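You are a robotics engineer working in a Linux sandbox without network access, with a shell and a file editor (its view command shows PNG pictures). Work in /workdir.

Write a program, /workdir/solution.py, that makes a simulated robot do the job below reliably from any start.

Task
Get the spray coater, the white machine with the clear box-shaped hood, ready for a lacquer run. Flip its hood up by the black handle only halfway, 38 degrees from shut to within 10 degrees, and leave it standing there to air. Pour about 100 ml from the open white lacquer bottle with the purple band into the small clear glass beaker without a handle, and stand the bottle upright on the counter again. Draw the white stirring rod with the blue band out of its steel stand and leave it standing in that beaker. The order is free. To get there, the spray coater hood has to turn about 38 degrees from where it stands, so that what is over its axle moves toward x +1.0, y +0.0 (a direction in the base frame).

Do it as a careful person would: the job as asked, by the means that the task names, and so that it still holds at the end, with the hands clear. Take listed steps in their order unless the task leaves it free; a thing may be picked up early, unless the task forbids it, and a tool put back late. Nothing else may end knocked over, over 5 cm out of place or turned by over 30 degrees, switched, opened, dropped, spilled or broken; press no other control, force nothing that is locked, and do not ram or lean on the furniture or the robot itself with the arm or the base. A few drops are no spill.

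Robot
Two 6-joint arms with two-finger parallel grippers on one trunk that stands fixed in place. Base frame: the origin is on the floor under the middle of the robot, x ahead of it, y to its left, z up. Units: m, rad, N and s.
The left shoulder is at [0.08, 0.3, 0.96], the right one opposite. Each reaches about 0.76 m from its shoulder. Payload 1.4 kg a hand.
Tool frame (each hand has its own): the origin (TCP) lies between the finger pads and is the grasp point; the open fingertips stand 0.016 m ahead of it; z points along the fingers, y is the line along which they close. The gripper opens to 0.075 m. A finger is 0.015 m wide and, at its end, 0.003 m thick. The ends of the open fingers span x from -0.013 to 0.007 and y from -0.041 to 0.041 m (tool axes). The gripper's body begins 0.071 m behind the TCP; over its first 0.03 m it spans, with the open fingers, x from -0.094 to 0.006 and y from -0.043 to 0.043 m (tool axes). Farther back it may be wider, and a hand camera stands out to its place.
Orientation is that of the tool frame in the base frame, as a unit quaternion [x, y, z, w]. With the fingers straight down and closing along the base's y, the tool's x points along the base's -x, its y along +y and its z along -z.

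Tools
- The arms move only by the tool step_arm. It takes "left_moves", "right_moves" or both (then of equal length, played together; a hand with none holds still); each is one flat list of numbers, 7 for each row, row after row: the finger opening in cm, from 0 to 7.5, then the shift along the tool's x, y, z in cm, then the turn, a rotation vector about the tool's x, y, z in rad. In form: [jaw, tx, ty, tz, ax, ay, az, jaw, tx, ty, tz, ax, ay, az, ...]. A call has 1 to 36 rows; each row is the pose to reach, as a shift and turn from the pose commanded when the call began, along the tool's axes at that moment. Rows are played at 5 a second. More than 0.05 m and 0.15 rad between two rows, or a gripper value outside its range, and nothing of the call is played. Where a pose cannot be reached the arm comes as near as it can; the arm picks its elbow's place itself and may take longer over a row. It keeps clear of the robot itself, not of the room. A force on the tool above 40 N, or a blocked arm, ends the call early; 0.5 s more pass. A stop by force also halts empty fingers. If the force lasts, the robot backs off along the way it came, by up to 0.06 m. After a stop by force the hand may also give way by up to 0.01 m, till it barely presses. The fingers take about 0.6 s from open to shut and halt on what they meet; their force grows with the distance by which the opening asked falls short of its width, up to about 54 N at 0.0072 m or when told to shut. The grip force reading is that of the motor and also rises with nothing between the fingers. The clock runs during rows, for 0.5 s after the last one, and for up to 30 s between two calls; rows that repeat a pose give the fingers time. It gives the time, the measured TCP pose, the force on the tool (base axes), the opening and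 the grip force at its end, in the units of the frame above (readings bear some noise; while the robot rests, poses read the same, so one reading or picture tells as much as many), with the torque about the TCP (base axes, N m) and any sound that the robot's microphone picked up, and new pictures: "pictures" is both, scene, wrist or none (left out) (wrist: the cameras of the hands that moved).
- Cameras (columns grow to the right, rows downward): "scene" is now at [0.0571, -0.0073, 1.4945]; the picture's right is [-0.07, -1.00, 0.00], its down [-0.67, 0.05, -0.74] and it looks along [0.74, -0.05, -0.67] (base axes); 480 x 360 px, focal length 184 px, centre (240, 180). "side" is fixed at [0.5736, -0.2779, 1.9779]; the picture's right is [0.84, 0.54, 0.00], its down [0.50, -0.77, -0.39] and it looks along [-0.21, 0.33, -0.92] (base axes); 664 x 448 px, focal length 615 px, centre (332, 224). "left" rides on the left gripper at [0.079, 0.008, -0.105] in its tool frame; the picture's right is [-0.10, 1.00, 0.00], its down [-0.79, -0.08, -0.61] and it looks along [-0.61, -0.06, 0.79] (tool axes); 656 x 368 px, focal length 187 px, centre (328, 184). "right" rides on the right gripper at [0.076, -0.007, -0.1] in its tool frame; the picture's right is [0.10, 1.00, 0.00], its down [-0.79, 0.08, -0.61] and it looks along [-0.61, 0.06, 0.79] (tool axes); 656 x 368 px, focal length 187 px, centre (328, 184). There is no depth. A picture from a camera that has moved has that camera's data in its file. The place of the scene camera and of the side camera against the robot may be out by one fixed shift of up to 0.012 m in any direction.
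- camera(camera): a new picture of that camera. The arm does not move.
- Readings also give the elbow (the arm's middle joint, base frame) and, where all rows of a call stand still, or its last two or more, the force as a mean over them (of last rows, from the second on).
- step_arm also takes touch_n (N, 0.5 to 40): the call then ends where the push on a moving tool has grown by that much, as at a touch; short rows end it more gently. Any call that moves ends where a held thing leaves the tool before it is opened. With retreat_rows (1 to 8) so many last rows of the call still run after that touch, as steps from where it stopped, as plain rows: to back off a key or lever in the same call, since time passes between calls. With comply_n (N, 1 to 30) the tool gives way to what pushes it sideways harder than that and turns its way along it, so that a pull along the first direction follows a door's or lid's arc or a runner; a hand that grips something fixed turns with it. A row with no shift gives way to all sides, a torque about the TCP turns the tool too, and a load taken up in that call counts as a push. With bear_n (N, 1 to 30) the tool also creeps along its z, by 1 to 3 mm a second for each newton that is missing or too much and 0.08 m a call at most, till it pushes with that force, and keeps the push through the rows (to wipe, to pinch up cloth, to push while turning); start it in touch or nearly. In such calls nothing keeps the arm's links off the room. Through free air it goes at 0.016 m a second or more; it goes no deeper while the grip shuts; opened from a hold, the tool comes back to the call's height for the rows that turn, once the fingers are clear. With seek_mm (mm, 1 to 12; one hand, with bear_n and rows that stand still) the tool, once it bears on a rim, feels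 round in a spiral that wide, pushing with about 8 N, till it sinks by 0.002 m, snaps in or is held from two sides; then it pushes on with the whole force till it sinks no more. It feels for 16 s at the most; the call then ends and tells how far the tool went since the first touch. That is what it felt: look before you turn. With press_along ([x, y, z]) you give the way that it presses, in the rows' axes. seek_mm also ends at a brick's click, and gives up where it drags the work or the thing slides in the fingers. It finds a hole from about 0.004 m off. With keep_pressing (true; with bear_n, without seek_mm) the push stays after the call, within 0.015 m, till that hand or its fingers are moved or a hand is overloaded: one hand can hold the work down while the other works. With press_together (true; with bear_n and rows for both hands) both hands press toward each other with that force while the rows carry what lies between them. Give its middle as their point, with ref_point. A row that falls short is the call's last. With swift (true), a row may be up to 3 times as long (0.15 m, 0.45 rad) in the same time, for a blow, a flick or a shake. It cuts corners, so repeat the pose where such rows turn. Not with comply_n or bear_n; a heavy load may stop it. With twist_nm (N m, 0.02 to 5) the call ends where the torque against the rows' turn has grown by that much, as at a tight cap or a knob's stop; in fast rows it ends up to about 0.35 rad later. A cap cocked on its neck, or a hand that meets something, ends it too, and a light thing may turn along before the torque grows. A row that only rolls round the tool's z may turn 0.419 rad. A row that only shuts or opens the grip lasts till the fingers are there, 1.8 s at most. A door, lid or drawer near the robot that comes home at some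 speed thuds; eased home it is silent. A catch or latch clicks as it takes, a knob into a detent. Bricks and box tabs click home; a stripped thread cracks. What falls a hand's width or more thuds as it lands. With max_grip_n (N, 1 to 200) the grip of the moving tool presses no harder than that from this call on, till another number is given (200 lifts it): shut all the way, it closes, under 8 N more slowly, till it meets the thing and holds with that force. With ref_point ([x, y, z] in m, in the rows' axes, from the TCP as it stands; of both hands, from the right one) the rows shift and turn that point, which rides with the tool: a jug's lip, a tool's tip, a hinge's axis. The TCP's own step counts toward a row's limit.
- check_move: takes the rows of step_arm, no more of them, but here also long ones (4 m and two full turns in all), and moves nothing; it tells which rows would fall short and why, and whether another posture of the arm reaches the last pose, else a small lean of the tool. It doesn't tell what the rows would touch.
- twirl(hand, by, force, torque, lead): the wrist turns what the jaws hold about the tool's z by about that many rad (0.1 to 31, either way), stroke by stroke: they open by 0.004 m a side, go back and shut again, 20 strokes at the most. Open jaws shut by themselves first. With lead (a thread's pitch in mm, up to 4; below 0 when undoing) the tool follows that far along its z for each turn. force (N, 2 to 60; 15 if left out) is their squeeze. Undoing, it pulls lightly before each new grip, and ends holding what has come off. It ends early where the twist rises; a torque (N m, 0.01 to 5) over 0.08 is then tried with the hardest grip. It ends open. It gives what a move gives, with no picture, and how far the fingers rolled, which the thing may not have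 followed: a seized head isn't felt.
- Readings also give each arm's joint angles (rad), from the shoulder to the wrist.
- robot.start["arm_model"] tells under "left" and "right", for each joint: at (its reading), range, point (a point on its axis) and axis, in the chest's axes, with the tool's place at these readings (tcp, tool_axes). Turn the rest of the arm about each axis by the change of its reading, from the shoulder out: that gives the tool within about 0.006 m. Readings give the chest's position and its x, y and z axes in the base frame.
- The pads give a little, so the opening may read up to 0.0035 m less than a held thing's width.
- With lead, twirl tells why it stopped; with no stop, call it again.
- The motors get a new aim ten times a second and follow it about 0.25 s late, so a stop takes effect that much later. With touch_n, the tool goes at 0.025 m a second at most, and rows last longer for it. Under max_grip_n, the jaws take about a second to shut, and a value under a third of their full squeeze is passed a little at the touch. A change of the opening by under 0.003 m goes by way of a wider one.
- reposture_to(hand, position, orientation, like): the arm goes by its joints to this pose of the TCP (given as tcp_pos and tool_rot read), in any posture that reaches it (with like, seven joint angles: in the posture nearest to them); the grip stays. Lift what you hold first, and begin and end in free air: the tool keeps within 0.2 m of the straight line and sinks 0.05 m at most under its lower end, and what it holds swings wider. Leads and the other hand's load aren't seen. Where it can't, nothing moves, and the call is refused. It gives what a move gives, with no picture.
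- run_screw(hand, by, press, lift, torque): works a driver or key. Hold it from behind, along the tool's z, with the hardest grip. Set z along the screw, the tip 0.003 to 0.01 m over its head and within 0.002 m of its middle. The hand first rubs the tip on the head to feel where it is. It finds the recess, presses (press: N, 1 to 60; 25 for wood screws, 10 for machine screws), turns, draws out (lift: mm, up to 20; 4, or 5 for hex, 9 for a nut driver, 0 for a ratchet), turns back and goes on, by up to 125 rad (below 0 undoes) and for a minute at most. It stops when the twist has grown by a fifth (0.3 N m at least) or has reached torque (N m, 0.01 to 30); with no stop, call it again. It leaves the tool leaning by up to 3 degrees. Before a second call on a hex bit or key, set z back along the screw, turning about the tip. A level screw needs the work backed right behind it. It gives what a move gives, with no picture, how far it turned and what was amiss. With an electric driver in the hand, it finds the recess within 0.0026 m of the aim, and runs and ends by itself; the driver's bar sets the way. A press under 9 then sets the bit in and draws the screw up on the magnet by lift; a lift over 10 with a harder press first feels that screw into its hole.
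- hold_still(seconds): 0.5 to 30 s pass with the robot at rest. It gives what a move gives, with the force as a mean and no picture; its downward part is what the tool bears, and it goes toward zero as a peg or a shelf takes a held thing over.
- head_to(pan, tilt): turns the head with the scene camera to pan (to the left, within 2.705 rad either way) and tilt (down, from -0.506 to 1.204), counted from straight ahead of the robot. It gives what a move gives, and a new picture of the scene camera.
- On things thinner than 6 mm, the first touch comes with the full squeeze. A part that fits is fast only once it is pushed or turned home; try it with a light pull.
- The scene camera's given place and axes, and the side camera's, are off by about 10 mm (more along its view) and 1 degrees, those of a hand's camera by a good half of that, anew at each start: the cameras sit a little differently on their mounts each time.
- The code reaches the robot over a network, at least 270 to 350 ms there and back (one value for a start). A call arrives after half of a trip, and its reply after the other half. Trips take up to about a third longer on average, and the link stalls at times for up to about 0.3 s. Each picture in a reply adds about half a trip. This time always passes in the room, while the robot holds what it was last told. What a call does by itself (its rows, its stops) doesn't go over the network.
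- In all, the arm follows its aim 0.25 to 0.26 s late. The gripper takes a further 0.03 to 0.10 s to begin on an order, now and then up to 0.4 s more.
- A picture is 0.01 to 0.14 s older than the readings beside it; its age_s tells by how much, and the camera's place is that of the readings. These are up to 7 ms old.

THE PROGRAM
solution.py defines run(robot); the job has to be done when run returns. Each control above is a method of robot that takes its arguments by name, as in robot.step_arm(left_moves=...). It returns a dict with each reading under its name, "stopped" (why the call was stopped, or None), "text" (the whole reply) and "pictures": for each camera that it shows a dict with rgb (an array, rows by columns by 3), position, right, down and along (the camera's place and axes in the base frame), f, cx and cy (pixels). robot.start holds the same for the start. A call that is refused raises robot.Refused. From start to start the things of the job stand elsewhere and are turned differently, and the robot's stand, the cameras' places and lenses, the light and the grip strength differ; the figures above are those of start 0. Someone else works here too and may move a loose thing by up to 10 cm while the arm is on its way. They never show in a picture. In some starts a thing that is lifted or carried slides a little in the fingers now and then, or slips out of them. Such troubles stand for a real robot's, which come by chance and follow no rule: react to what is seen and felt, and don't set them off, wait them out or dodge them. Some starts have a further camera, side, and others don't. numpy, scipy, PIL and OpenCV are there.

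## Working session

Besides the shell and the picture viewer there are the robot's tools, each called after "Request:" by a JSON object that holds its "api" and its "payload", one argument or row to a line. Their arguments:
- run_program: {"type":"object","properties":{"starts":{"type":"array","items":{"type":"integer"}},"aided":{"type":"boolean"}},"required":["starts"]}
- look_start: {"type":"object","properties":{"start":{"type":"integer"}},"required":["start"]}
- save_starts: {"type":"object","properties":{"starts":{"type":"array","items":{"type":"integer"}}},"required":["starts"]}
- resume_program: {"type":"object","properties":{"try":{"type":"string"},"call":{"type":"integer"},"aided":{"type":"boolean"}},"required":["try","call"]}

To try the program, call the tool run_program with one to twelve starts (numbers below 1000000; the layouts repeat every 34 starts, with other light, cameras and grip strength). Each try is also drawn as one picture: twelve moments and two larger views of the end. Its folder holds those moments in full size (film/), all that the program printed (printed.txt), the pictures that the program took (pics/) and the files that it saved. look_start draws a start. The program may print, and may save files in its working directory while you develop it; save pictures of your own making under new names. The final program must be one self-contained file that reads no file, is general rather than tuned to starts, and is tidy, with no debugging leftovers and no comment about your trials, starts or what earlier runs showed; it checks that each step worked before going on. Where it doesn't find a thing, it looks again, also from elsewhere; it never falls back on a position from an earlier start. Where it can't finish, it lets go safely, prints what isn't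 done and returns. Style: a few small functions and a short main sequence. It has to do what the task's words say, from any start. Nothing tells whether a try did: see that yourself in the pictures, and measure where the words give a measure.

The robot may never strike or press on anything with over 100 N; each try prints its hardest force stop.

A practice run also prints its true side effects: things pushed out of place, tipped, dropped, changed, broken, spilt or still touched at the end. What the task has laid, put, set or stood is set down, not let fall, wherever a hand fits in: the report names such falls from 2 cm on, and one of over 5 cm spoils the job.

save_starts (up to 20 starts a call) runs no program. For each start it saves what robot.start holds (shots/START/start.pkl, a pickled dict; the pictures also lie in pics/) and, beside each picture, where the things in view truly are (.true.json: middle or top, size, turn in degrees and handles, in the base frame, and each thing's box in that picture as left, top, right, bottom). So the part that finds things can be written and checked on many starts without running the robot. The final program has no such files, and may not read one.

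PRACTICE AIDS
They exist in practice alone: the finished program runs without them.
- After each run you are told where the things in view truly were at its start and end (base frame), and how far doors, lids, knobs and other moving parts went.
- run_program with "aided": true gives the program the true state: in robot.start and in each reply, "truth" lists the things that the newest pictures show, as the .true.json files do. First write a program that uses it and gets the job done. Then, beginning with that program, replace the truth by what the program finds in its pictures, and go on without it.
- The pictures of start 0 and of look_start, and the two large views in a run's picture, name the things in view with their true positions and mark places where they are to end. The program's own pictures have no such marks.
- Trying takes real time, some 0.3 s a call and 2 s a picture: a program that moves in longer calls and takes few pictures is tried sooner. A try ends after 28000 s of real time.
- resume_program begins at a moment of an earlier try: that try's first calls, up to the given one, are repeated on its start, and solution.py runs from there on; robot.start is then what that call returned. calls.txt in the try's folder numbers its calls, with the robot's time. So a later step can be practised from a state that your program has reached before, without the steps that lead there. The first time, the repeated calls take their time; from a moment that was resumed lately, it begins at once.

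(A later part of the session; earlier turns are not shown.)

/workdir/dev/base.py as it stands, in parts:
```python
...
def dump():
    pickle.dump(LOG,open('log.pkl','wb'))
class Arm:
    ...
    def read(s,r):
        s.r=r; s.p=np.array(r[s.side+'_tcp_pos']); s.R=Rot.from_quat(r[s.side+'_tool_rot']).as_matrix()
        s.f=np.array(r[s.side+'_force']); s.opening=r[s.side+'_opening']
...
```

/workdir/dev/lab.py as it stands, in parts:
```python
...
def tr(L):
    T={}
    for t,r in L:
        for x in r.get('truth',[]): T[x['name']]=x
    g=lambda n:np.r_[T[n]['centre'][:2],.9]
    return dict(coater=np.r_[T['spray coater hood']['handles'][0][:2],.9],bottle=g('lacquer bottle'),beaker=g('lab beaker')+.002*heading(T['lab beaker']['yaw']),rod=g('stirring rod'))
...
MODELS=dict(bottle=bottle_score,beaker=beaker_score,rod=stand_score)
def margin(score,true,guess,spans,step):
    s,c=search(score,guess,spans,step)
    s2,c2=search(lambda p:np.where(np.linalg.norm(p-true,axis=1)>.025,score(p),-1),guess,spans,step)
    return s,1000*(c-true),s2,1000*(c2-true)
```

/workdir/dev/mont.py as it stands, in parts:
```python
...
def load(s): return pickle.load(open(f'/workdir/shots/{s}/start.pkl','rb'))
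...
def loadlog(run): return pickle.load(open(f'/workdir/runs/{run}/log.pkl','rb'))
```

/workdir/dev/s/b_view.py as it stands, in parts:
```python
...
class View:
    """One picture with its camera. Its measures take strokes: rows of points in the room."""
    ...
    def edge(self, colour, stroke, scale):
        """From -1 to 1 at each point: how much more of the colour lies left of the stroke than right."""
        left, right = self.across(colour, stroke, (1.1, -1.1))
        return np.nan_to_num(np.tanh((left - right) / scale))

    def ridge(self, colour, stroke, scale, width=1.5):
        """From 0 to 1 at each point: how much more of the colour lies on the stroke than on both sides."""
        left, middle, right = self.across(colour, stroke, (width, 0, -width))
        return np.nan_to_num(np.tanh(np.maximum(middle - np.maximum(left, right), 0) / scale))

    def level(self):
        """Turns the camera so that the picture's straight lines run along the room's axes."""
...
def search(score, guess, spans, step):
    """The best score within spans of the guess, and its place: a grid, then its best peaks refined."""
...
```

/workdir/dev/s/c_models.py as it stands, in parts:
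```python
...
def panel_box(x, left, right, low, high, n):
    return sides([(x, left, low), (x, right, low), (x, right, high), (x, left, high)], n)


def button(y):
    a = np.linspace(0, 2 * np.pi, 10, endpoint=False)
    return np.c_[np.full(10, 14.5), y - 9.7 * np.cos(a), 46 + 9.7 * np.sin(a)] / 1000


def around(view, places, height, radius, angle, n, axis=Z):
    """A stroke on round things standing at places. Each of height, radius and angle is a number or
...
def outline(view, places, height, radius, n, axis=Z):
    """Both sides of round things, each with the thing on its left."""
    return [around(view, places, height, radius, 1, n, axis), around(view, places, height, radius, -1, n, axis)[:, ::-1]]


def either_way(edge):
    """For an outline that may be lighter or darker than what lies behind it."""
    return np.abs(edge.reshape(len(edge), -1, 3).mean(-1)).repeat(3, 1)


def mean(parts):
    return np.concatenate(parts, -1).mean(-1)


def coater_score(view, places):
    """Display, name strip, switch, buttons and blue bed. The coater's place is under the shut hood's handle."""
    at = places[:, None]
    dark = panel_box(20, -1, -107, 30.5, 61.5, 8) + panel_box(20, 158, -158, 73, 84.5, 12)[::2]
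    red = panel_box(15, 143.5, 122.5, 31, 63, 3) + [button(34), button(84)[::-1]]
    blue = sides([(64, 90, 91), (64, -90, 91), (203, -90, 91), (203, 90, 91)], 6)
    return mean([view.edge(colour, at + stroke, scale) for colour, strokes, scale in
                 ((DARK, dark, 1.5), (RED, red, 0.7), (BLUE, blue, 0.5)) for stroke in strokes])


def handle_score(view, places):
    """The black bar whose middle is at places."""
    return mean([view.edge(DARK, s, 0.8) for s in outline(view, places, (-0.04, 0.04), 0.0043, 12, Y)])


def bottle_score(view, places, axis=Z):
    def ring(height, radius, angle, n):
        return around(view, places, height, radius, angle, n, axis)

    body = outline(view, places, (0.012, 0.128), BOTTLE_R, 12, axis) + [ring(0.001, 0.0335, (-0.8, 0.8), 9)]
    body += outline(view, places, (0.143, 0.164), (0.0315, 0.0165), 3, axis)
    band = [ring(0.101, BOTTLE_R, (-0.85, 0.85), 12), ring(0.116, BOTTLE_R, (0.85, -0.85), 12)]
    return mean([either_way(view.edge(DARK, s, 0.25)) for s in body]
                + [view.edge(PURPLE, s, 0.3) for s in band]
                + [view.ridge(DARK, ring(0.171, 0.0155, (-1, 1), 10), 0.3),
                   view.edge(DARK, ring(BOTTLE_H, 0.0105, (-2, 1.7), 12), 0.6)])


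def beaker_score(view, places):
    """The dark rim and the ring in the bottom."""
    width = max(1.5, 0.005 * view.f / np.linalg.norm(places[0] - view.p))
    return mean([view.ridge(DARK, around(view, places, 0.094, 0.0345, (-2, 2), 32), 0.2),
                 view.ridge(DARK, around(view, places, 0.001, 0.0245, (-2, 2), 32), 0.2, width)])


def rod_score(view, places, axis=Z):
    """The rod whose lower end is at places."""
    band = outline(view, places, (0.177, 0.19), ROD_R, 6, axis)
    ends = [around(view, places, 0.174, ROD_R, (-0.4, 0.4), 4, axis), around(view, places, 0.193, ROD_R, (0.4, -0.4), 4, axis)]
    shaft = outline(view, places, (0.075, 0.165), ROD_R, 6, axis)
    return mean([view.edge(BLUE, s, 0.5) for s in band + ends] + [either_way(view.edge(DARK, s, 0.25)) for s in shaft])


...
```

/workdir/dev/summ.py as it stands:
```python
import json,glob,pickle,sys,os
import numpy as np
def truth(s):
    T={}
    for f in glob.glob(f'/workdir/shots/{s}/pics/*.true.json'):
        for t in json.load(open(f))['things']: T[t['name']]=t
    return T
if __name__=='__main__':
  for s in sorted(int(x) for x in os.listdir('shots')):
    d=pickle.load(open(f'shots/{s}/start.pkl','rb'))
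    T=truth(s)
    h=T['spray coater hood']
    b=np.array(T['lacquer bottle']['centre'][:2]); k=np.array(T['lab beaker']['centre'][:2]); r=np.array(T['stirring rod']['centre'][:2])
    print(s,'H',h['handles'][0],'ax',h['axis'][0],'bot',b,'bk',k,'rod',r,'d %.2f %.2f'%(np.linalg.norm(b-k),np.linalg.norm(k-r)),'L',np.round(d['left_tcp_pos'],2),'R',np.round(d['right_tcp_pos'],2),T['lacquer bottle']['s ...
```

```bash
cd /workdir/dev && python - <<'EOF'
s=open('s/c_models.py').read()
for a,b in [("np.full(10, 14.5), y - 9.7 * np.cos(a), 46 + 9.7 * np.sin(a)","np.full(10, 17.7), y - 9.5 * np.cos(a), 46.8 + 9.5 * np.sin(a)"),
("panel_box(20, -1, -107, 30.5, 61.5, 8) + panel_box(20, 158, -158, 73, 84.5, 12)","panel_box(22, -1.6, -107.8, 31.6, 61.6, 8) + panel_box(22, 158, -158, 73.6, 84.7, 12)"),
("panel_box(15, 143.5, 122.5, 31, 63, 3)","panel_box(18, 143, 121.7, 31.5, 63.3, 3)"),
("[(64, 90, 91), (64, -90, 91), (203, -90, 91), (203, 90, 91)]","[(64.5, 89, 92), (64.5, -89, 92), (202, -89, 92), (202, 89, 92)]"),
("0.0043, 12, Y","0.004, 12, Y"),("ring(0.101,","ring(0.1045,"),("ring(0.116,","ring(0.117,"),("ring(0.171, 0.0155,","ring(0.1716, 0.0148,"),("BOTTLE_H, 0.0105,","BOTTLE_H, 0.0114,"),
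("0.094, 0.0345","0.0945, 0.0344"),("0.001, 0.0245","0.001, 0.024"),("(0.177, 0.19)","(0.179, 0.192)"),("0.174, ROD_R","0.177, ROD_R"),("0.193, ROD_R","0.194, ROD_R")]:
    assert a in s,a; s=s.replace(a,b)
open('s/c_models.py','w').write(s)
EOF
cat > t29.py <<'EOF'
from lab import *
V=pickle.load(open('/tmp/V2.pkl','rb')); E={}
for k,v in V.items():
    v.T=tr(loadlog(f'006_start{k[0]}'))
    s,c=search(lambda c:coater_score(v,c),v.T['coater'],[.009]*3,.003); v.p+=v.T['coater']-c; v.sc=s
    for n,m in MODELS.items():
        s,c=search(lambda p:m(v,p),v.T[n],[.018,.018,0],.003)
        if s>.33: E.setdefault((k[1]+k[2][0],n),[]).append(np.r_[1000*(c-v.T[n])[:2],100*s])
    s,c=search(lambda p:handle_score(v,p),v.T['coater']+HANDLE,[0,0,.018],.002); E.setdefault((k[1]+k[2][0],'handle'),[]).append(np.r_[1000*(c-v.T['coater']-HANDLE)[1:],100*s])
    v.channels={}
for k,e in E.items(): e=np.array(e); print(k,len(e),'mean',e.mean(0),'sd',e.std(0),'max',np.abs(e).max(0)[:2],'min score',e[:,2].min().round())
pickle.dump(V,open('/tmp/V2.pkl','wb'))
EOF
python t29.py
```

```text
('parkl', 'rod') 11 mean [ 2.5 -1.9 62.2] sd [ 2.2  1.1 10.1] max [7.2 4. ] min score 36.0
('parkl', 'handle') 12 mean [ 0.  -0.3 59.9] sd [ 0.   1.2 18. ] max [0.  2.5] min score 10.0
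('parkr', 'bottle') 10 mean [-2.7 -2.2 42.4] sd [3.7 7.1 4.5] max [10.5 15.4] min score 35.0
('parkr', 'rod') 9 mean [ 2.8  6.  67. ] sd [6.8 5.1 6.8] max [14.6 15.8] min score 57.0
('parkr', 'handle') 12 mean [ 0.   0.1 83. ] sd [0.  3.4 9.4] max [0.  7.2] min score 67.0
('heads', 'bottle') 12 mean [-1.8 -0.9 50.2] sd [0.5 1.3 6.7] max [3.2 2.8] min score 39.0
('heads', 'beaker') 12 mean [-1.5  0.1 67.2] sd [0.9 0.7 9. ] max [3.  1.3] min score 46.0
('heads', 'rod') 12 mean [-1.2  1.  64. ] sd [0.9 1.1 3.8] max [2.8 3.2] min score 58.0
('heads', 'handle') 12 mean [ 0.  -1.6 64.1] sd [0.  1.1 7.9] max [0. 4.] min score 54.0
('botr', 'bottle') 12 mean [-3.8 -1.1 51.8] sd [3.2 2.4 7.1] max [8.3 5.8] min score 40.0
('botr', 'rod') 11 mean [-2.4 -1.  48.8] sd [3.5 4.3 6. ] max [7.5 6.4] min score 39.0
('botr', 'handle') 12 mean [ 0.   0.6 51.8] sd [ 0.   1.3 15.2] max [0.  3.1] min score 23.0
('rodl', 'bottle') 10 mean [-0.2 -0.7 48.2] sd [1.3 1.6 8.4] max [2.2 3.8] min score 34.0
('rodl', 'beaker') 12 mean [-0.4  0.7 61.8] sd [ 0.9  0.7 13.2] max [1.5 2.4] min score 39.0
('rodl', 'rod') 12 mean [ 0.7  1.1 50. ] sd [1.  1.5 5.7] max [2.6 5.3] min score 38.0
('rodl', 'handle') 12 mean [ 0.  -0.6 52.2] sd [ 0.   0.7 12.1] max [0.  1.9] min score 34.0
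('hoodl', 'beaker') 9 mean [-0.2 -0.  56.8] sd [ 0.8  0.7 12.3] max [2.1 1.5] min score 40.0
('hoodl', 'rod') 9 mean [ 0.6  0.8 40.1] sd [0.9 0.7 8.6] max [1.9 1.5] min score 33.0
('hoodl', 'handle') 12 mean [ 0.  -0.1 59.9] sd [0.  0.5 2.3] max [0.  0.9] min score 55.0
('parkl', 'bottle') 10 mean [-0.4  1.  55. ] sd [1.8 2.  7.9] max [4.3 4.2] min score 42.0
('botr', 'beaker') 1 mean [ 0.1 -7.  34.8] sd [0. 0. 0.] max [0.1 7. ] min score 35.0
('parkl', 'beaker') 1 mean [ 3.9 -3.8 40.8] sd [0. 0. 0.] max [3.9 3.8] min score 41.0
```

```bash
cd /workdir/dev && cat > t30.py <<'EOF'
from lab import *
from summ import truth
V=[]
for s in list(range(38))+[1038,50039]:
    v=View(load(s)['pictures']['scene']); v.level(); v.T=tr([('',dict(truth=list(truth(s).values())))])
    sc,c=search(lambda c:coater_score(v,c),np.array([.65,0,.9]),[.2,.45,0],.005)
    sc,c=search(lambda c:coater_score(v,c),c,[.04,.02,.04],.004); v.off=v.T['coater']-c; v.p+=v.off; v.sc=sc; v.channels={}; v.s=s; V.append(v)
print(np.array([v.sc for v in V]).min(),np.abs([v.off for v in V]).max(0)*1000)
for k,v in pickle.load(open('/tmp/V2.pkl','rb')).items():
    if k[1]=='head': v.s=k[0]; V.append(v)
pickle.dump(V,open('/tmp/S.pkl','wb'))
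EOF
cat > t31.py <<'EOF'
from lab import *
V=pickle.load(open('/tmp/S.pkl','rb'))
for n in sys.argv[1:]:
    m=MODELS[n]; R=[]
    for v in V:
        s,e,s2,e2=margin(lambda p:m(v,p),v.T[n],np.r_[v.T['coater'][0]-.08,0,.9],[.13,.45,0],.004); R.append((s,s2,np.linalg.norm(e),v.s,*e2[:2])); v.channels={}
    R=np.array(R); print(n,'true',np.sort(R[:,0])[:8].round(2).tolist(),R[R[:,0].argsort()[:8],3].astype(int),'false',np.sort(R[:,1])[::-1][:5].round(2).tolist(),'err',np.sort(R[:,2])[::-1][:5])
EOF
python t30.py; python t31.py bottle beaker rod
```

```text
0.528964 [30.1 15.1 27.8]
bottle true [0.35, 0.36, 0.38, 0.39, 0.39, 0.41, 0.41, 0.42] [ 12  27  14   7 109 106  26  13] false [0.4, 0.36, 0.35, 0.35, 0.34] err [4.8 3.8 3.7 3.6 3.6]
beaker true [0.33, 0.46, 0.51, 0.56, 0.58, 0.58, 0.59, 0.6] [ 16 106  26 112  30  12  14  10] false [0.35, 0.33, 0.32, 0.32, 0.32] err [402.9   5.4   3.7   3.3   3.2]
rod true [0.26, 0.31, 0.37, 0.39, 0.4, 0.44, 0.5, 0.51] [13 15 20 27 16  8 24 19] false [0.33, 0.32, 0.32, 0.32, 0.32] err [5.1 4.6 3.9 3.8 3.6]
```

```bash
cd /workdir/dev && cat > t32.py <<'EOF'
from lab import *
np.set_printoptions(precision=2)
V=pickle.load(open('/tmp/S.pkl','rb'))+[v for k,v in pickle.load(open('/tmp/V2.pkl','rb')).items() if k[1]=='bot']
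def parts(view,places,axis=Z):
    ring=lambda *a:around(view,places,*a,axis)
    o=dict(side=[either_way(view.edge(DARK,s,.25)) for s in outline(view,places,(.012,.128),BOTTLE_R,12,axis)],
      foot=[either_way(view.edge(DARK,ring(.001,.0335,(-.8,.8),9),.25))],
      sh=[either_way(view.edge(DARK,s,.25)) for s in outline(view,places,(.143,.164),(.0315,.0165),3,axis)],
      band=[view.edge(PURPLE,s,.3) for s in(ring(.1045,BOTTLE_R,(-.85,.85),12),ring(.117,BOTTLE_R,(.85,-.85),12))],
      ring=[view.ridge(DARK,ring(.1716,.0148,(-1,1),10),.3)],ringp=[view.ridge(PURPLE,ring(.1716,.0148,(-1,1),10),.1)],
      mouth=[view.edge(DARK,ring(BOTTLE_H,.0114,(-2,1.7),12),.6)],
      smooth=[np.abs(view.edge(DARK,s,.25)) for s in(ring(.126,BOTTLE_R,(-.7,.7),6),ring(.15,.026,(-.6,.6),5),ring(.015,BOTTLE_R,(-.7,.7),6),ring((.122,.158),(.0353,.021),0,6))],
      bl=[view.edge(BLUE,s,.08) for s in outline(view,places,(.012,.09),BOTTLE_R,9,axis)])
    return o
for name,VV in(('scene',V[:-12]),('wrist',V[-12:])):
  T=[];F=[]
  for v in VV:
    g,sp=(np.r_[v.T['coater'][0]-.08,0,.9],[.13,.45,0]) if name=='scene' else (v.T['bottle'],[.1,.1,0])
    s,e,s2,e2=margin(lambda p:bottle_score(v,p),v.T['bottle'],g,sp,.004)
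    for A,x in((T,e),(F,e2)): A.append([mean(p)[0] for p in parts(v,v.T['bottle'][None]+x/1000).values()])
    v.channels={}
  print(name,list(parts(v,v.T['bottle'][None])))
  for A in(T,F): A=np.array(A); print(A.min(0),'\n',A.mean(0),'\n',A.max(0),'\n')
EOF
python t32.py
```

```text
scene ['side', 'foot', 'sh', 'band', 'ring', 'ringp', 'mouth', 'smooth', 'bl']
[ 0.3   0.12  0.04  0.02  0.56  0.11  0.31  0.11 -0.17] 
 [0.48 0.31 0.3  0.48 0.84 0.44 0.66 0.18 0.13] 
 [0.73 0.6  0.84 0.72 0.99 0.94 0.86 0.29 0.41] 

[ 0.15  0.06  0.01 -0.02  0.    0.   -0.1   0.18 -0.32] 
 [0.5  0.48 0.39 0.02 0.15 0.02 0.42 0.4  0.05] 
 [0.74 1.   0.8  0.21 0.6  0.23 0.9  0.71 0.4 ] 

wrist ['side', 'foot', 'sh', 'band', 'ring', 'ringp', 'mouth', 'smooth', 'bl']
[ 0.29  0.25  0.43  0.34  0.61  0.06 -0.06  0.07 -0.21] 
 [ 0.5   0.55  0.66  0.59  0.87  0.4   0.03  0.1  -0.09] 
 [0.71 0.76 0.86 0.81 0.99 0.91 0.11 0.16 0.12] 

[ 0.3   0.03  0.02 -0.01  0.    0.   -0.    0.09 -0.23] 
 [ 0.41  0.24  0.29  0.2   0.02  0.    0.1   0.24 -0.07] 
 [0.62 0.84 0.61 0.49 0.16 0.02 0.27 0.41 0.12] 
```

```bash
cd /workdir; ls; ls dev dev/s runs; cat dev/s/a_geo.py dev/s/b_view.py dev/s/c_models.py
```

```text
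dev
pics
runs
shots
solution.py
start0
dev:
base.py
e1.py
e2.py
e3.py
e4.py
kin.py
lab.py
mk.sh
mont.py
per.py
pl.py
s
summ.py
t1.py
t10.py
t11.py
t2.py
t20.py
t21.py
t22.py
t23.py
t24.py
t25.py
t26.py
t27.py
t28.py
t29.py
t3.py
t30.py
t31.py
t32.py
t4.py
t5.py
t6.py
t7.py
t8.py
t9.py
vis.py

dev/s:
a_geo.py
b_view.py
c_models.py

runs:
003_start0
004_start0
005_start0
006_start102
006_start103
006_start104
006_start105
006_start106
006_start107
006_start108
006_start109
006_start110
006_start111
006_start112
006_start113
import itertools

import cv2
import numpy as np
from scipy.spatial.transform import Rotation

X, Y, Z = np.eye(3)
COUNTER = 0.9

BOTTLE_R, BOTTLE_H, NECK_R = 0.0353, 0.188, 0.0135
BEAKER_R, BEAKER_H = 0.034, 0.095
ROD_R, ROD_L, STAND_H = 0.004, 0.2, 0.075
HANDLE, HINGE = np.array([0, 0, 0.198]), np.array([0.317, 0, 0.268])


def unit(a):
    return a / np.maximum(np.linalg.norm(a, axis=-1, keepdims=True), 1e-9)


def rot(vector):
    return Rotation.from_rotvec(vector).as_matrix()


def rotvec(matrix):
    return Rotation.from_matrix(matrix).as_rotvec()


def turn(axis, degrees):
    return rot(np.radians(degrees) * axis)


def heading(azimuth):
    return turn(Z, azimuth) @ X


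def tool(azimuth, pitch, roll=0):
    """Orientation of a hand that points to azimuth, pitched down; roll 0 has its camera below."""
    return turn(Z, azimuth) @ turn(Y, 90 + pitch) @ turn(Z, roll)


def between(poses, step, angle):
    """The poses after the first, filled in so that no step is longer than this (m, rad)."""
    filled = []
    for (p, R), (q, S) in zip(poses, poses[1:]):
        w = rotvec(R.T @ S)
        n = int(max(np.linalg.norm(q - p) / step, np.linalg.norm(w) / angle)) + 1
        filled += [(p + (q - p) * k / n, R @ rot(w * k / n)) for k in range(1, n + 1)]
    return filled


# Colours as weights on the logarithm of red, green and blue.
DARK, RED, BLUE, PURPLE = (-1 / 3, -1 / 3, -1 / 3), (1, -1, 0), (-1, 0, 1), (0.4, -1, 0.6)


class View:
    """One picture with its camera. Its measures take strokes: rows of points in the room."""

    def __init__(self, picture):
        self.rgb, self.f = picture["rgb"], picture["f"]
        self.centre = np.array([picture["cx"], picture["cy"]]) - 0.5
        self.p = np.array(picture["position"], float)
        self.R = rot(rotvec(np.c_[picture["right"], picture["down"], picture["along"]]))
        self.channels = {}

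    def project(self, points):
        d = (points - self.p) @ self.R
        return self.centre + self.f * d[..., :2] / np.maximum(d[..., 2:], 1e-3)

    def sample(self, colour, pixels):
        if colour not in self.channels:
            self.channels[colour] = np.log(self.rgb + np.float32(15)) @ np.float32(colour)
        return cv2.remap(self.channels[colour], np.float32(pixels), None, cv2.INTER_LINEAR, None, cv2.BORDER_CONSTANT, np.nan)

    def across(self, colour, stroke, offsets):
        """The colour at these distances (pixels) to the left of a stroke."""
        pixels = self.project(stroke)
        left = unit(np.gradient(pixels, axis=-2))[..., ::-1] * (1, -1)
        return [self.sample(colour, pixels + offset * left) for offset in offsets]

    def edge(self, colour, stroke, scale):
        """From -1 to 1 at each point: how much more of the colour lies left of the stroke than right."""
        left, right = self.across(colour, stroke, (1.1, -1.1))
        return np.nan_to_num(np.tanh((left - right) / scale))

    def ridge(self, colour, stroke, scale, width=1.5):
        """From 0 to 1 at each point: how much more of the colour lies on the stroke than on both sides."""
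        left, middle, right = self.across(colour, stroke, (width, 0, -width))
        return np.nan_to_num(np.tanh(np.maximum(middle - np.maximum(left, right), 0) / scale))

    def level(self):
        """Turns the camera so that the picture's straight lines run along the room's axes."""
        grey = cv2.createCLAHE(2.0, (4, 4)).apply(cv2.cvtColor(self.rgb, cv2.COLOR_RGB2GRAY))
        ends = cv2.createLineSegmentDetector().detect(grey)[0].reshape(-1, 2, 2)
        length = np.linalg.norm(ends[:, 0] - ends[:, 1], axis=1)
        ends, length = ends[length > 15], length[length > 15]
        rays = np.dstack([(ends - self.centre) / self.f, np.ones((len(ends), 2))]) @ self.R.T
        planes = unit(np.cross(rays[:, 0], rays[:, 1]))
        turns = rot(np.radians(grid([8] * 3, [1] * 3)))
        misfit = np.abs(planes @ turns.transpose(0, 2, 1)).min(-1)
        Q = turns[(np.exp(-(misfit / 0.015) ** 2) @ length).argmax()]
        for width in (0.02, 0.015, 0.01, 0.01, 0.008, 0.008):
            normals = planes @ Q.T
            axes = np.eye(3)[np.abs(normals).argmin(1)]
            misfit, J = (normals * axes).sum(1), np.cross(normals, axes)
            weighted = J.T * length * np.exp(-(misfit / width) ** 2)
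            Q = rot(-np.linalg.solve(weighted @ J + np.eye(3), weighted @ misfit)) @ Q
        self.R = Q @ self.R
        return Q


def grid(spans, steps):
    axes = [step * np.arange(-round(span / step), round(span / step) + 1) for span, step in zip(spans, steps)]
    return np.stack(np.meshgrid(*axes), -1).reshape(-1, len(axes))


def search(score, guess, spans, step):
    """The best score within spans of the guess, and its place: a grid, then its best peaks refined."""
    steps = np.ones(len(spans)) * step
    places = guess + grid(spans, steps)
    scores = np.concatenate([score(part) for part in np.array_split(places, len(places) // 3000 + 1)])
    around, peaks = grid(2 * steps * (np.array(spans) > 0), steps), []
    for _ in range(4):
        best = places[scores.argmax()]
        scores[(np.abs(places - best) < 2.5 * steps).all(1)] = -np.inf
        for size in (0.5, 0.25, 0.25, 0.12, 0.06):
            fine = score(best + size * around)
            best = best + size * around[fine.argmax()]
        peaks.append((fine.max(), best))
    return max(peaks, key=lambda peak: peak[0])


def line(start, end, n):
    return np.linspace(start, end, n + 2, axis=-2)[..., 1:-1, :]


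def sides(corners, n):
    corners = np.array(corners) / 1000
    return [line(a, b, n) for a, b in zip(corners, np.roll(corners, -1, 0))]


def panel_box(x, left, right, low, high, n):
    return sides([(x, left, low), (x, right, low), (x, right, high), (x, left, high)], n)


def button(y):
    a = np.linspace(0, 2 * np.pi, 10, endpoint=False)
    return np.c_[np.full(10, 17.7), y - 9.5 * np.cos(a), 46.8 + 9.5 * np.sin(a)] / 1000


def around(view, places, height, radius, angle, n, axis=Z):
    """A stroke on round things standing at places. Each of height, radius and angle is a number or
    (from, to); angle 0 faces the camera, -1 and 1 are the left and right outline."""
    height, radius, angle = (np.linspace(*np.broadcast_to(v, 2), n)[:, None] for v in (height, radius, angle))
    axis = np.asarray(axis)[..., None, :]
    right = np.cross(axis, view.p - places[:, None])
    angle = angle * np.arccos(np.minimum(radius / np.linalg.norm(right, axis=-1, keepdims=True), 0.5))
    right = unit(right)
    return places[:, None] + height * axis + radius * (np.cos(angle) * np.cross(right, axis) + np.sin(angle) * right)


def outline(view, places, height, radius, n, axis=Z):
    """Both sides of round things, each with the thing on its left."""
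    return [around(view, places, height, radius, 1, n, axis), around(view, places, height, radius, -1, n, axis)[:, ::-1]]


def either_way(edge):
    """For an outline that may be lighter or darker than what lies behind it."""
    return np.abs(edge.reshape(len(edge), -1, 3).mean(-1)).repeat(3, 1)


def mean(parts):
    return np.concatenate(parts, -1).mean(-1)


def coater_score(view, places):
    """Display, name strip, switch, buttons and blue bed. The coater's place is under the shut hood's handle."""
    at = places[:, None]
    dark = panel_box(22, -1.6, -107.8, 31.6, 61.6, 8) + panel_box(22, 158, -158, 73.6, 84.7, 12)[::2]
    red = panel_box(18, 143, 121.7, 31.5, 63.3, 3) + [button(34), button(84)[::-1]]
    blue = sides([(64.5, 89, 92), (64.5, -89, 92), (202, -89, 92), (202, 89, 92)], 6)
    return mean([view.edge(colour, at + stroke, scale) for colour, strokes, scale in
                 ((DARK, dark, 1.5), (RED, red, 0.7), (BLUE, blue, 0.5)) for stroke in strokes])


def handle_score(view, places):
    """The black bar whose middle is at places."""
    return mean([view.edge(DARK, s, 0.8) for s in outline(view, places, (-0.04, 0.04), 0.004, 12, Y)])


def bottle_score(view, places, axis=Z):
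    def ring(height, radius, angle, n):
        return around(view, places, height, radius, angle, n, axis)

    body = outline(view, places, (0.012, 0.128), BOTTLE_R, 12, axis) + [ring(0.001, 0.0335, (-0.8, 0.8), 9)]
    body += outline(view, places, (0.143, 0.164), (0.0315, 0.0165), 3, axis)
    band = [ring(0.1045, BOTTLE_R, (-0.85, 0.85), 12), ring(0.117, BOTTLE_R, (0.85, -0.85), 12)]
    return mean([either_way(view.edge(DARK, s, 0.25)) for s in body]
                + [view.edge(PURPLE, s, 0.3) for s in band]
                + [view.ridge(DARK, ring(0.1716, 0.0148, (-1, 1), 10), 0.3),
                   view.edge(DARK, ring(BOTTLE_H, 0.0114, (-2, 1.7), 12), 0.6)])


def beaker_score(view, places):
    """The dark rim and the ring in the bottom."""
    width = max(1.5, 0.005 * view.f / np.linalg.norm(places[0] - view.p))
    return mean([view.ridge(DARK, around(view, places, 0.0945, 0.0344, (-2, 2), 32), 0.2),
                 view.ridge(DARK, around(view, places, 0.001, 0.024, (-2, 2), 32), 0.2, width)])


def rod_score(view, places, axis=Z):
    """The rod whose lower end is at places."""
    band = outline(view, places, (0.179, 0.192), ROD_R, 6, axis)
    ends = [around(view, places, 0.177, ROD_R, (-0.4, 0.4), 4, axis), around(view, places, 0.194, ROD_R, (0.4, -0.4), 4, axis)]
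    shaft = outline(view, places, (0.075, 0.165), ROD_R, 6, axis)
    return mean([view.edge(BLUE, s, 0.5) for s in band + ends] + [either_way(view.edge(DARK, s, 0.25)) for s in shaft])


def stand_score(view, places):
    """The steel stand with the rod in it."""
    tube = outline(view, places, (0.015, 0.065), 0.01, 8)
    foot = around(view, places, 0.005, 0.028, (-1.4, 1.4), 16)
    return (mean([view.edge(DARK, s, 0.4) for s in tube] + [view.edge(BLUE, foot, 0.15)]) + rod_score(view, places + 0.008 * Z)) / 2


FINGER = np.array([(-42.4, 37.5, -32.7), (-8.8, 37.5, 16.3), (3.2, 37.5, 16.2), (4, 40, 16.4),
                   (6.9, 43.1, -14.4), (8, 50.7, -35.7)]) / 1000


def finger_score(view, shifts):
    """The outline of the open fingers, in the tool's frame."""
    return mean([-side * view.edge(DARK, line(a, b, n) * (1, side, 1) - shifts[:, None], 1.2)
                 for side in (1, -1) for a, b, n in zip(FINGER, FINGER[1:], (14, 3, 2, 9, 8))])
```

```bash
cd /workdir/dev; cat lab.py; echo ------; cat pl.py; echo ------; cat t21.py; echo -----; cat mont.py; echo ----; cat summ.py
```

```text
import glob,time,os
for f in sorted(glob.glob('/workdir/dev/s/[a-c]_*.py')): exec(open(f).read())
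from mont import *
np.set_printoptions(precision=1,suppress=True,linewidth=170)
def tr(L):
    T={}
    for t,r in L:
        for x in r.get('truth',[]): T[x['name']]=x
    g=lambda n:np.r_[T[n]['centre'][:2],.9]
    return dict(coater=np.r_[T['spray coater hood']['handles'][0][:2],.9],bottle=g('lacquer bottle'),beaker=g('lab beaker')+.002*heading(T['lab beaker']['yaw']),rod=g('stirring rod'))
def pose(r,side): return np.array(r[side+'_tcp_pos']),Rotation.from_quat(r[side+'_tool_rot']).as_matrix()
def mount(r,side):
    v=View(r['pictures'][side]); p,R=pose(r,side); v.p,v.R=R.T@(v.p-p),R.T@v.R
    s,o=search(lambda o:finger_score(v,o),np.zeros(3),[.02]*3,.002)
    return v.p+o,v.R,s
def hview(r,side,m):
    v=View(r['pictures'][side]); p,R=pose(r,side); v.R=R@m[1]; v.Q=v.level(); v.p=p+v.Q@R@m[0]; v.tcp=p; v.tR=v.Q@R; v.side=side
    return v
def rect(v,o,a,b,ra,rb,res=0.0005):
    A,B=np.meshgrid(np.arange(ra[0],ra[1],res*np.sign(ra[1]-ra[0])),np.arange(rb[0],rb[1],res*np.sign(rb[1]-rb[0])))
    uv=np.float32(v.project(o+A[...,None]*a+B[...,None]*b))
    im=cv2.remap(v.rgb,uv,None,cv2.INTER_CUBIC).astype(np.float32)/np.percentile(v.rgb.reshape(-1,3),85,axis=0)
    im[(uv<0).any(-1)|(uv[...,0]>v.rgb.shape[1]-1)|(uv[...,1]>v.rgb.shape[0]-1)]=np.nan
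    return im
def ticks(im,ra,rb,res=0.0005,d=0.02):
    im=np.ascontiguousarray(np.clip(np.nan_to_num(im)*200,0,255).astype(np.uint8))
    for t in np.arange(-1,1,d):
        i=int(round(abs(t-ra[0])/res))
        if min(ra)<=t<=max(ra): cv2.putText(im,'%d'%round(t*1000),(i-12,12),0,.35,(0,255,0),1); im[::6,min(i,im.shape[1]-1)]=(0,255,0)
        i=int(round(abs(t-rb[0])/res))
        if min(rb)<=t<=max(rb): cv2.putText(im,'%d'%round(t*1000),(0,i+4),0,.35,(0,255,0),1); im[min(i,im.shape[0]-1),::6]=(0,255,0)
    return im
MODELS=dict(bottle=bottle_score,beaker=beaker_score,rod=stand_score)
def margin(score,true,guess,spans,step):
    s,c=search(score,guess,spans,step)
    s2,c2=search(lambda p:np.where(np.linalg.norm(p-true,axis=1)>.025,score(p),-1),guess,spans,step)
    return s,1000*(c-true),s2,1000*(c2-true)
------
exec(open('/workdir/dev/s/a_geo.py').read())
from mont import *; from summ import truth
import time
def joint_room(model,chest,p,R):
    free=np.ptp(model['range'],axis=1)>0
    at,span,points,axes=(np.array(model[k])[free] for k in('at','range','point','axis'))
    q=np.zeros((len(p),6))
    for _ in range(25):
        M,t,P,A=np.eye(3)[None],np.array(chest)[None],[],[]
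        for point,axis,angle in zip(points,axes,q.T):
            P.append(np.broadcast_to(M@point+t,p.shape)); A.append(np.broadcast_to(M@axis,p.shape))
            M=M@rot(angle[:,None]*axis); t=P[-1]-M@point
        tcp=M@model['tcp']+t; A=np.stack(A,1)
        e=np.c_[p-tcp,0.2*rotvec(R@model['tool_axes']@M.transpose(0,2,1))]
        J=np.concatenate([np.cross(A,tcp[:,None]-np.stack(P,1)),0.2*A],-1)
        dq=np.linalg.solve(J@J.transpose(0,2,1)+1e-4*np.eye(6),J@e[...,None])[...,0]
        q=np.clip(q+dq/np.maximum(1,np.abs(dq).max(1,keepdims=True)/0.4),*(span.T-at))
    return np.minimum(at+q-span[:,0],span[:,1]-at-q).min(1)-20*np.linalg.norm(e,axis=1),at+q
FB=np.array([(-3,2,10,7),(-8,4,-8,12),(-4,7,-35,13),(-30,7,-35,13),(-8,12,-62,16),(-44,12,-60,16),(-80,12,-64,16)])/1000
BB=np.array([(-18,22,-93,26),(-70,22,-93,26),(-44,0,-125,34),(-44,0,-170,40),(-44,0,-215,50),(82,0,-110,22),(35,0,-125,15)])/1000
def hand_balls(o):
    h=np.r_[FB+(0,o/2,0,0),BB]; return np.r_[h,h[h[:,1]>0]*(1,-1,1,1)]
def box(P,lo,hi):
    d=np.maximum(np.array(lo)-P,P-np.array(hi)); return np.linalg.norm(np.maximum(d,0),axis=-1)+np.minimum(d.max(-1),0)
def post(P,r,h):
    return box(np.stack([np.hypot(P[...,0],P[...,1]),P[...,2]],-1),(-1,-1),(r,h))
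def dist(W,P,skip=()):
    C=P-W['coater']; H=(C-HINGE)@turn(Y,W['hood'])+HINGE
    D=dict(counter=box(C,(-.2,-2,-1),(1,2,0)),base=box(C,(.012,-.168,0),(.33,.168,.09)),left=box(C,(.04,.2,0),(1,2,.25)),right=box(C,(.1,-2,0),(1,-.17,.27)),
      hood=box(H,(.032,-.162,.09),(.32,.162,.27)),handle=box(H,(-.005,-.055,.193),(.035,.055,.203)))
    D['bottle']=np.minimum(post(P-W['bottle'],BOTTLE_R,.15),post(P-W['bottle'],.017,BOTTLE_H))
    D['beaker']=post(P-W['beaker'],BEAKER_R+.003,BEAKER_H)
    D['stand']=np.minimum(post(P-W['rod'],.028,.008),post(P-W['rod'],.01,STAND_H)); D['rod']=post(P-W['rod'],.005,.21)
    return {k:v for k,v in D.items() if k not in skip}
def gaps(W,poses,balls,skip=()):
    p,R=map(np.array,zip(*poses)); P=p[:,None]+balls[:,:3]@R.transpose(0,2,1)
    D={k:(v-balls[:,3]).min() for k,v in dist(W,P,skip).items()}
    k=min(D,key=D.get); return D[k],k
def world(s,hood=38):
    T=truth(s); g=lambda n:np.r_[T[n]['centre'][:2],.9]
    return dict(coater=np.r_[T['spray coater hood']['handles'][0][:2],.9],hood=hood,bottle=g('lacquer bottle'),beaker=g('lab beaker'),rod=g('stirring rod'))
D0=load(0)
def rooms(side,ways):
    p,R=map(np.array,zip(*[x for w in ways for x in w])); r,q=joint_room(D0['arm_model'][side],D0['chest position'],p,R)
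    return r.reshape(len(ways),-1).min(1)
BOT=np.array([(h,r) for h,r in((.01,.038),(.04,.036),(.07,.036),(.1,.036),(.13,.036),(.16,.02),(.18,.015))])
GH=0.08; GP=20
def pourway(W,az,d,up=0.04):
    G=tool(0,GP); out=[]
    for th,al,hi in zip([0,30,45,60,72,88],[-.1,-.06,-.035,-.015,-.012,-.012],[.125,.11,.09,.062,up+.008,up]):
        B=turn(heading(d+90),th); lip=W['beaker']+al*heading(d)+(BEAKER_H+hi)*Z
        out.append((lip-B@((BOTTLE_H-GH)*Z+NECK_R*heading(d)),B@tool(az,GP)))
    return out
if __name__=='__main__':
  held=np.c_[(BOT[:,:1]-GH)*Z@tool(0,GP),BOT[:,1]]
  for s in range(34):
    W=world(s); t0=time.time()
    azs=range(-30,61,10); ways=[[(W['bottle']+GH*Z-b*heading(a)+u*Z,tool(a,GP)) for b,u in((.13,.03),(.07,0),(0.035,0),(0,0),(0,.07))] for a in azs]
    rm=rooms('right',ways); gp=[gaps(W,w,hand_balls(.075),('bottle','counter')) for w in ways]
    print(s,'grasp',' '.join('%d:%d/%d'%(a,1000*g[0],np.degrees(r)) for a,g,r in zip(azs,gp,rm) if r>.05 and g[0]>.01))
    C=[(d-90+sp,d) for d in range(30,131,10) for sp in(0,15,30,45,60)]; ways=[pourway(W,*c) for c in C]
    rm=rooms('right',ways); gp=[min(gaps(W,w,hand_balls(.07),('bottle',)),gaps(W,w,held,('bottle','counter','beaker'))) for w in ways]
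    o=sorted(zip(C,gp,rm),key=lambda x:-(min(x[1][0],.03)+min(x[2]-.2,0)*.2-abs(x[0][0]+90-x[0][1]-20)*1e-4))
    print('   pour',' | '.join('az%d d%d sp%d: %d %s/%d'%(c[0],c[1],c[0]+90-c[1],1000*g[0],g[1],np.degrees(r)) for c,g,r in o[:4]),'%.1fs'%(time.time()-t0))
------
from pl import *
def pourway(W,d,sg,sp,up):
    out=[]; az=d-sg*(90-sp)
    for th,al,hi in zip([0,30,45,60,72,88],[-.1,-.06,-.035,-.015,-.012,-.012],[.135,.12,.105,.085,up+.006,up]):
        B=turn(heading(d+90),th); lip=W['beaker']+al*heading(d)+(BEAKER_H+hi)*Z
        out.append((lip-B@((BOTTLE_H-GH)*Z+NECK_R*heading(d)),B@tool(az,GP)))
    return out
held=np.c_[(BOT[:,:1]-GH)*Z@tool(0,GP),BOT[:,1]]
def best(W):
    res={}
    for side in('right','left'):
        azs=range(-70,71,10); ways=[[(W['bottle']+GH*Z-b*heading(a)+u*Z,tool(a,GP)) for b,u in((.13,.03),(.07,0),(0.035,0),(0,0),(0,.07))] for a in azs]
        rm=rooms(side,ways); gp=[gaps(W,w,hand_balls(.075),('bottle','counter')) for w in ways]
        g=max(zip(azs,gp,rm),key=lambda x:min(x[1][0],.04)+min(x[2]-.25,0)*.1)
        C=[(az+sg*(90-sp),sg,sp,.065) for az in range(-60,61,8) for sg in(1,-1) for sp in(8,)]; ways=[pourway(W,*c) for c in C]
        rm=rooms(side,ways); gp=[min(gaps(W,w,hand_balls(.07),('bottle','beaker')),gaps(W,w,held,('bottle','counter','beaker'))) for w in ways]
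        o=max(zip(C,gp,rm),key=lambda x:(min(x[1][0],.04)+min(x[2]-.25,0)*.1))
        res[side]='grasp az%d %d %s/%d  pour d%d: %d %s/%d (bk %d)'%(g[0],1000*g[1][0],g[1][1],np.degrees(g[2]),o[0][0],1000*o[1][0],o[1][1],np.degrees(o[2]),1000*gaps(W,pourway(W,*o[0]),hand_balls(.07),('bottle','base','stand','rod','hood','left','right','counter'))[0])
    return res
for s in range(34):
    r=best(world(s)); print('%2d R %-62s L %s'%(s,r['right'],r['left']))
-----
import pickle,sys,cv2,numpy as np
def load(s): return pickle.load(open(f'/workdir/shots/{s}/start.pkl','rb'))
def mont(ims,cols):
    h=max(i.shape[0] for i in ims); w=max(i.shape[1] for i in ims)
    rows=(len(ims)+cols-1)//cols
    M=np.zeros((rows*h,cols*w,3),np.uint8)
    for k,i in enumerate(ims):
        r,c=divmod(k,cols); M[r*h:r*h+i.shape[0],c*w:c*w+i.shape[1]]=i
    return M
def save(n,im): cv2.imwrite(n,im[...,::-1])
def rd(p): return cv2.imread(p)[...,::-1]
def runmont(run,names,cols=3,out='/tmp/a.png',flip=True,scale=1):
    ims=[]
    for n in names:
        im=rd(f'/workdir/runs/{run}/pics/{n}.png')
        if flip and ('left' in n or 'right' in n): im=im[::-1,::-1]
        im=np.ascontiguousarray(cv2.resize(im,None,fx=scale,fy=scale,interpolation=cv2.INTER_CUBIC))
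        cv2.putText(im,n,(4,14),0,0.5,(255,255,0),1); ims.append(im)
    save(out,mont(ims,cols))
def proj(c,P):
    d=np.asarray(P,float)-c['position']; z=d@c['along']
    return np.stack([c['cx']+c['f']*(d@c['right'])/z,c['cy']+c['f']*(d@c['down'])/z],-1)
def circle(c,r,n=48):
    a=np.linspace(0,2*np.pi,n+1); return np.array(c)+r*np.c_[np.cos(a),np.sin(a),0*a]
def poly(im,uv,s,col=(0,255,0),off=0.0):
    cv2.polylines(im,[np.round(((uv+off)*s-0.5)*16).astype(np.int32)],False,col,1,cv2.LINE_AA,4)
def up(im,s): return np.ascontiguousarray(cv2.resize(im,None,fx=s,fy=s,interpolation=cv2.INTER_CUBIC))
def loadlog(run): return pickle.load(open(f'/workdir/runs/{run}/log.pkl','rb'))
----
import json,glob,pickle,sys,os
import numpy as np
def truth(s):
    T={}
    for f in glob.glob(f'/workdir/shots/{s}/pics/*.true.json'):
        for t in json.load(open(f))['things']: T[t['name']]=t
    return T
if __name__=='__main__':
  for s in sorted(int(x) for x in os.listdir('shots')):
    d=pickle.load(open(f'shots/{s}/start.pkl','rb'))
    T=truth(s)
    h=T['spray coater hood']
    b=np.array(T['lacquer bottle']['centre'][:2]); k=np.array(T['lab beaker']['centre'][:2]); r=np.array(T['stirring rod']['centre'][:2])
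    print(s,'H',h['handles'][0],'ax',h['axis'][0],'bot',b,'bk',k,'rod',r,'d %.2f %.2f'%(np.linalg.norm(b-k),np.linalg.norm(k-r)),'L',np.round(d['left_tcp_pos'],2),'R',np.round(d['right_tcp_pos'],2),T['lacquer bottle']['size'][1:],T['lab beaker']['size'][1:], d['pictures']['scene']['rgb'].shape[:2], round(d['pictures']['scene']['f']))
```

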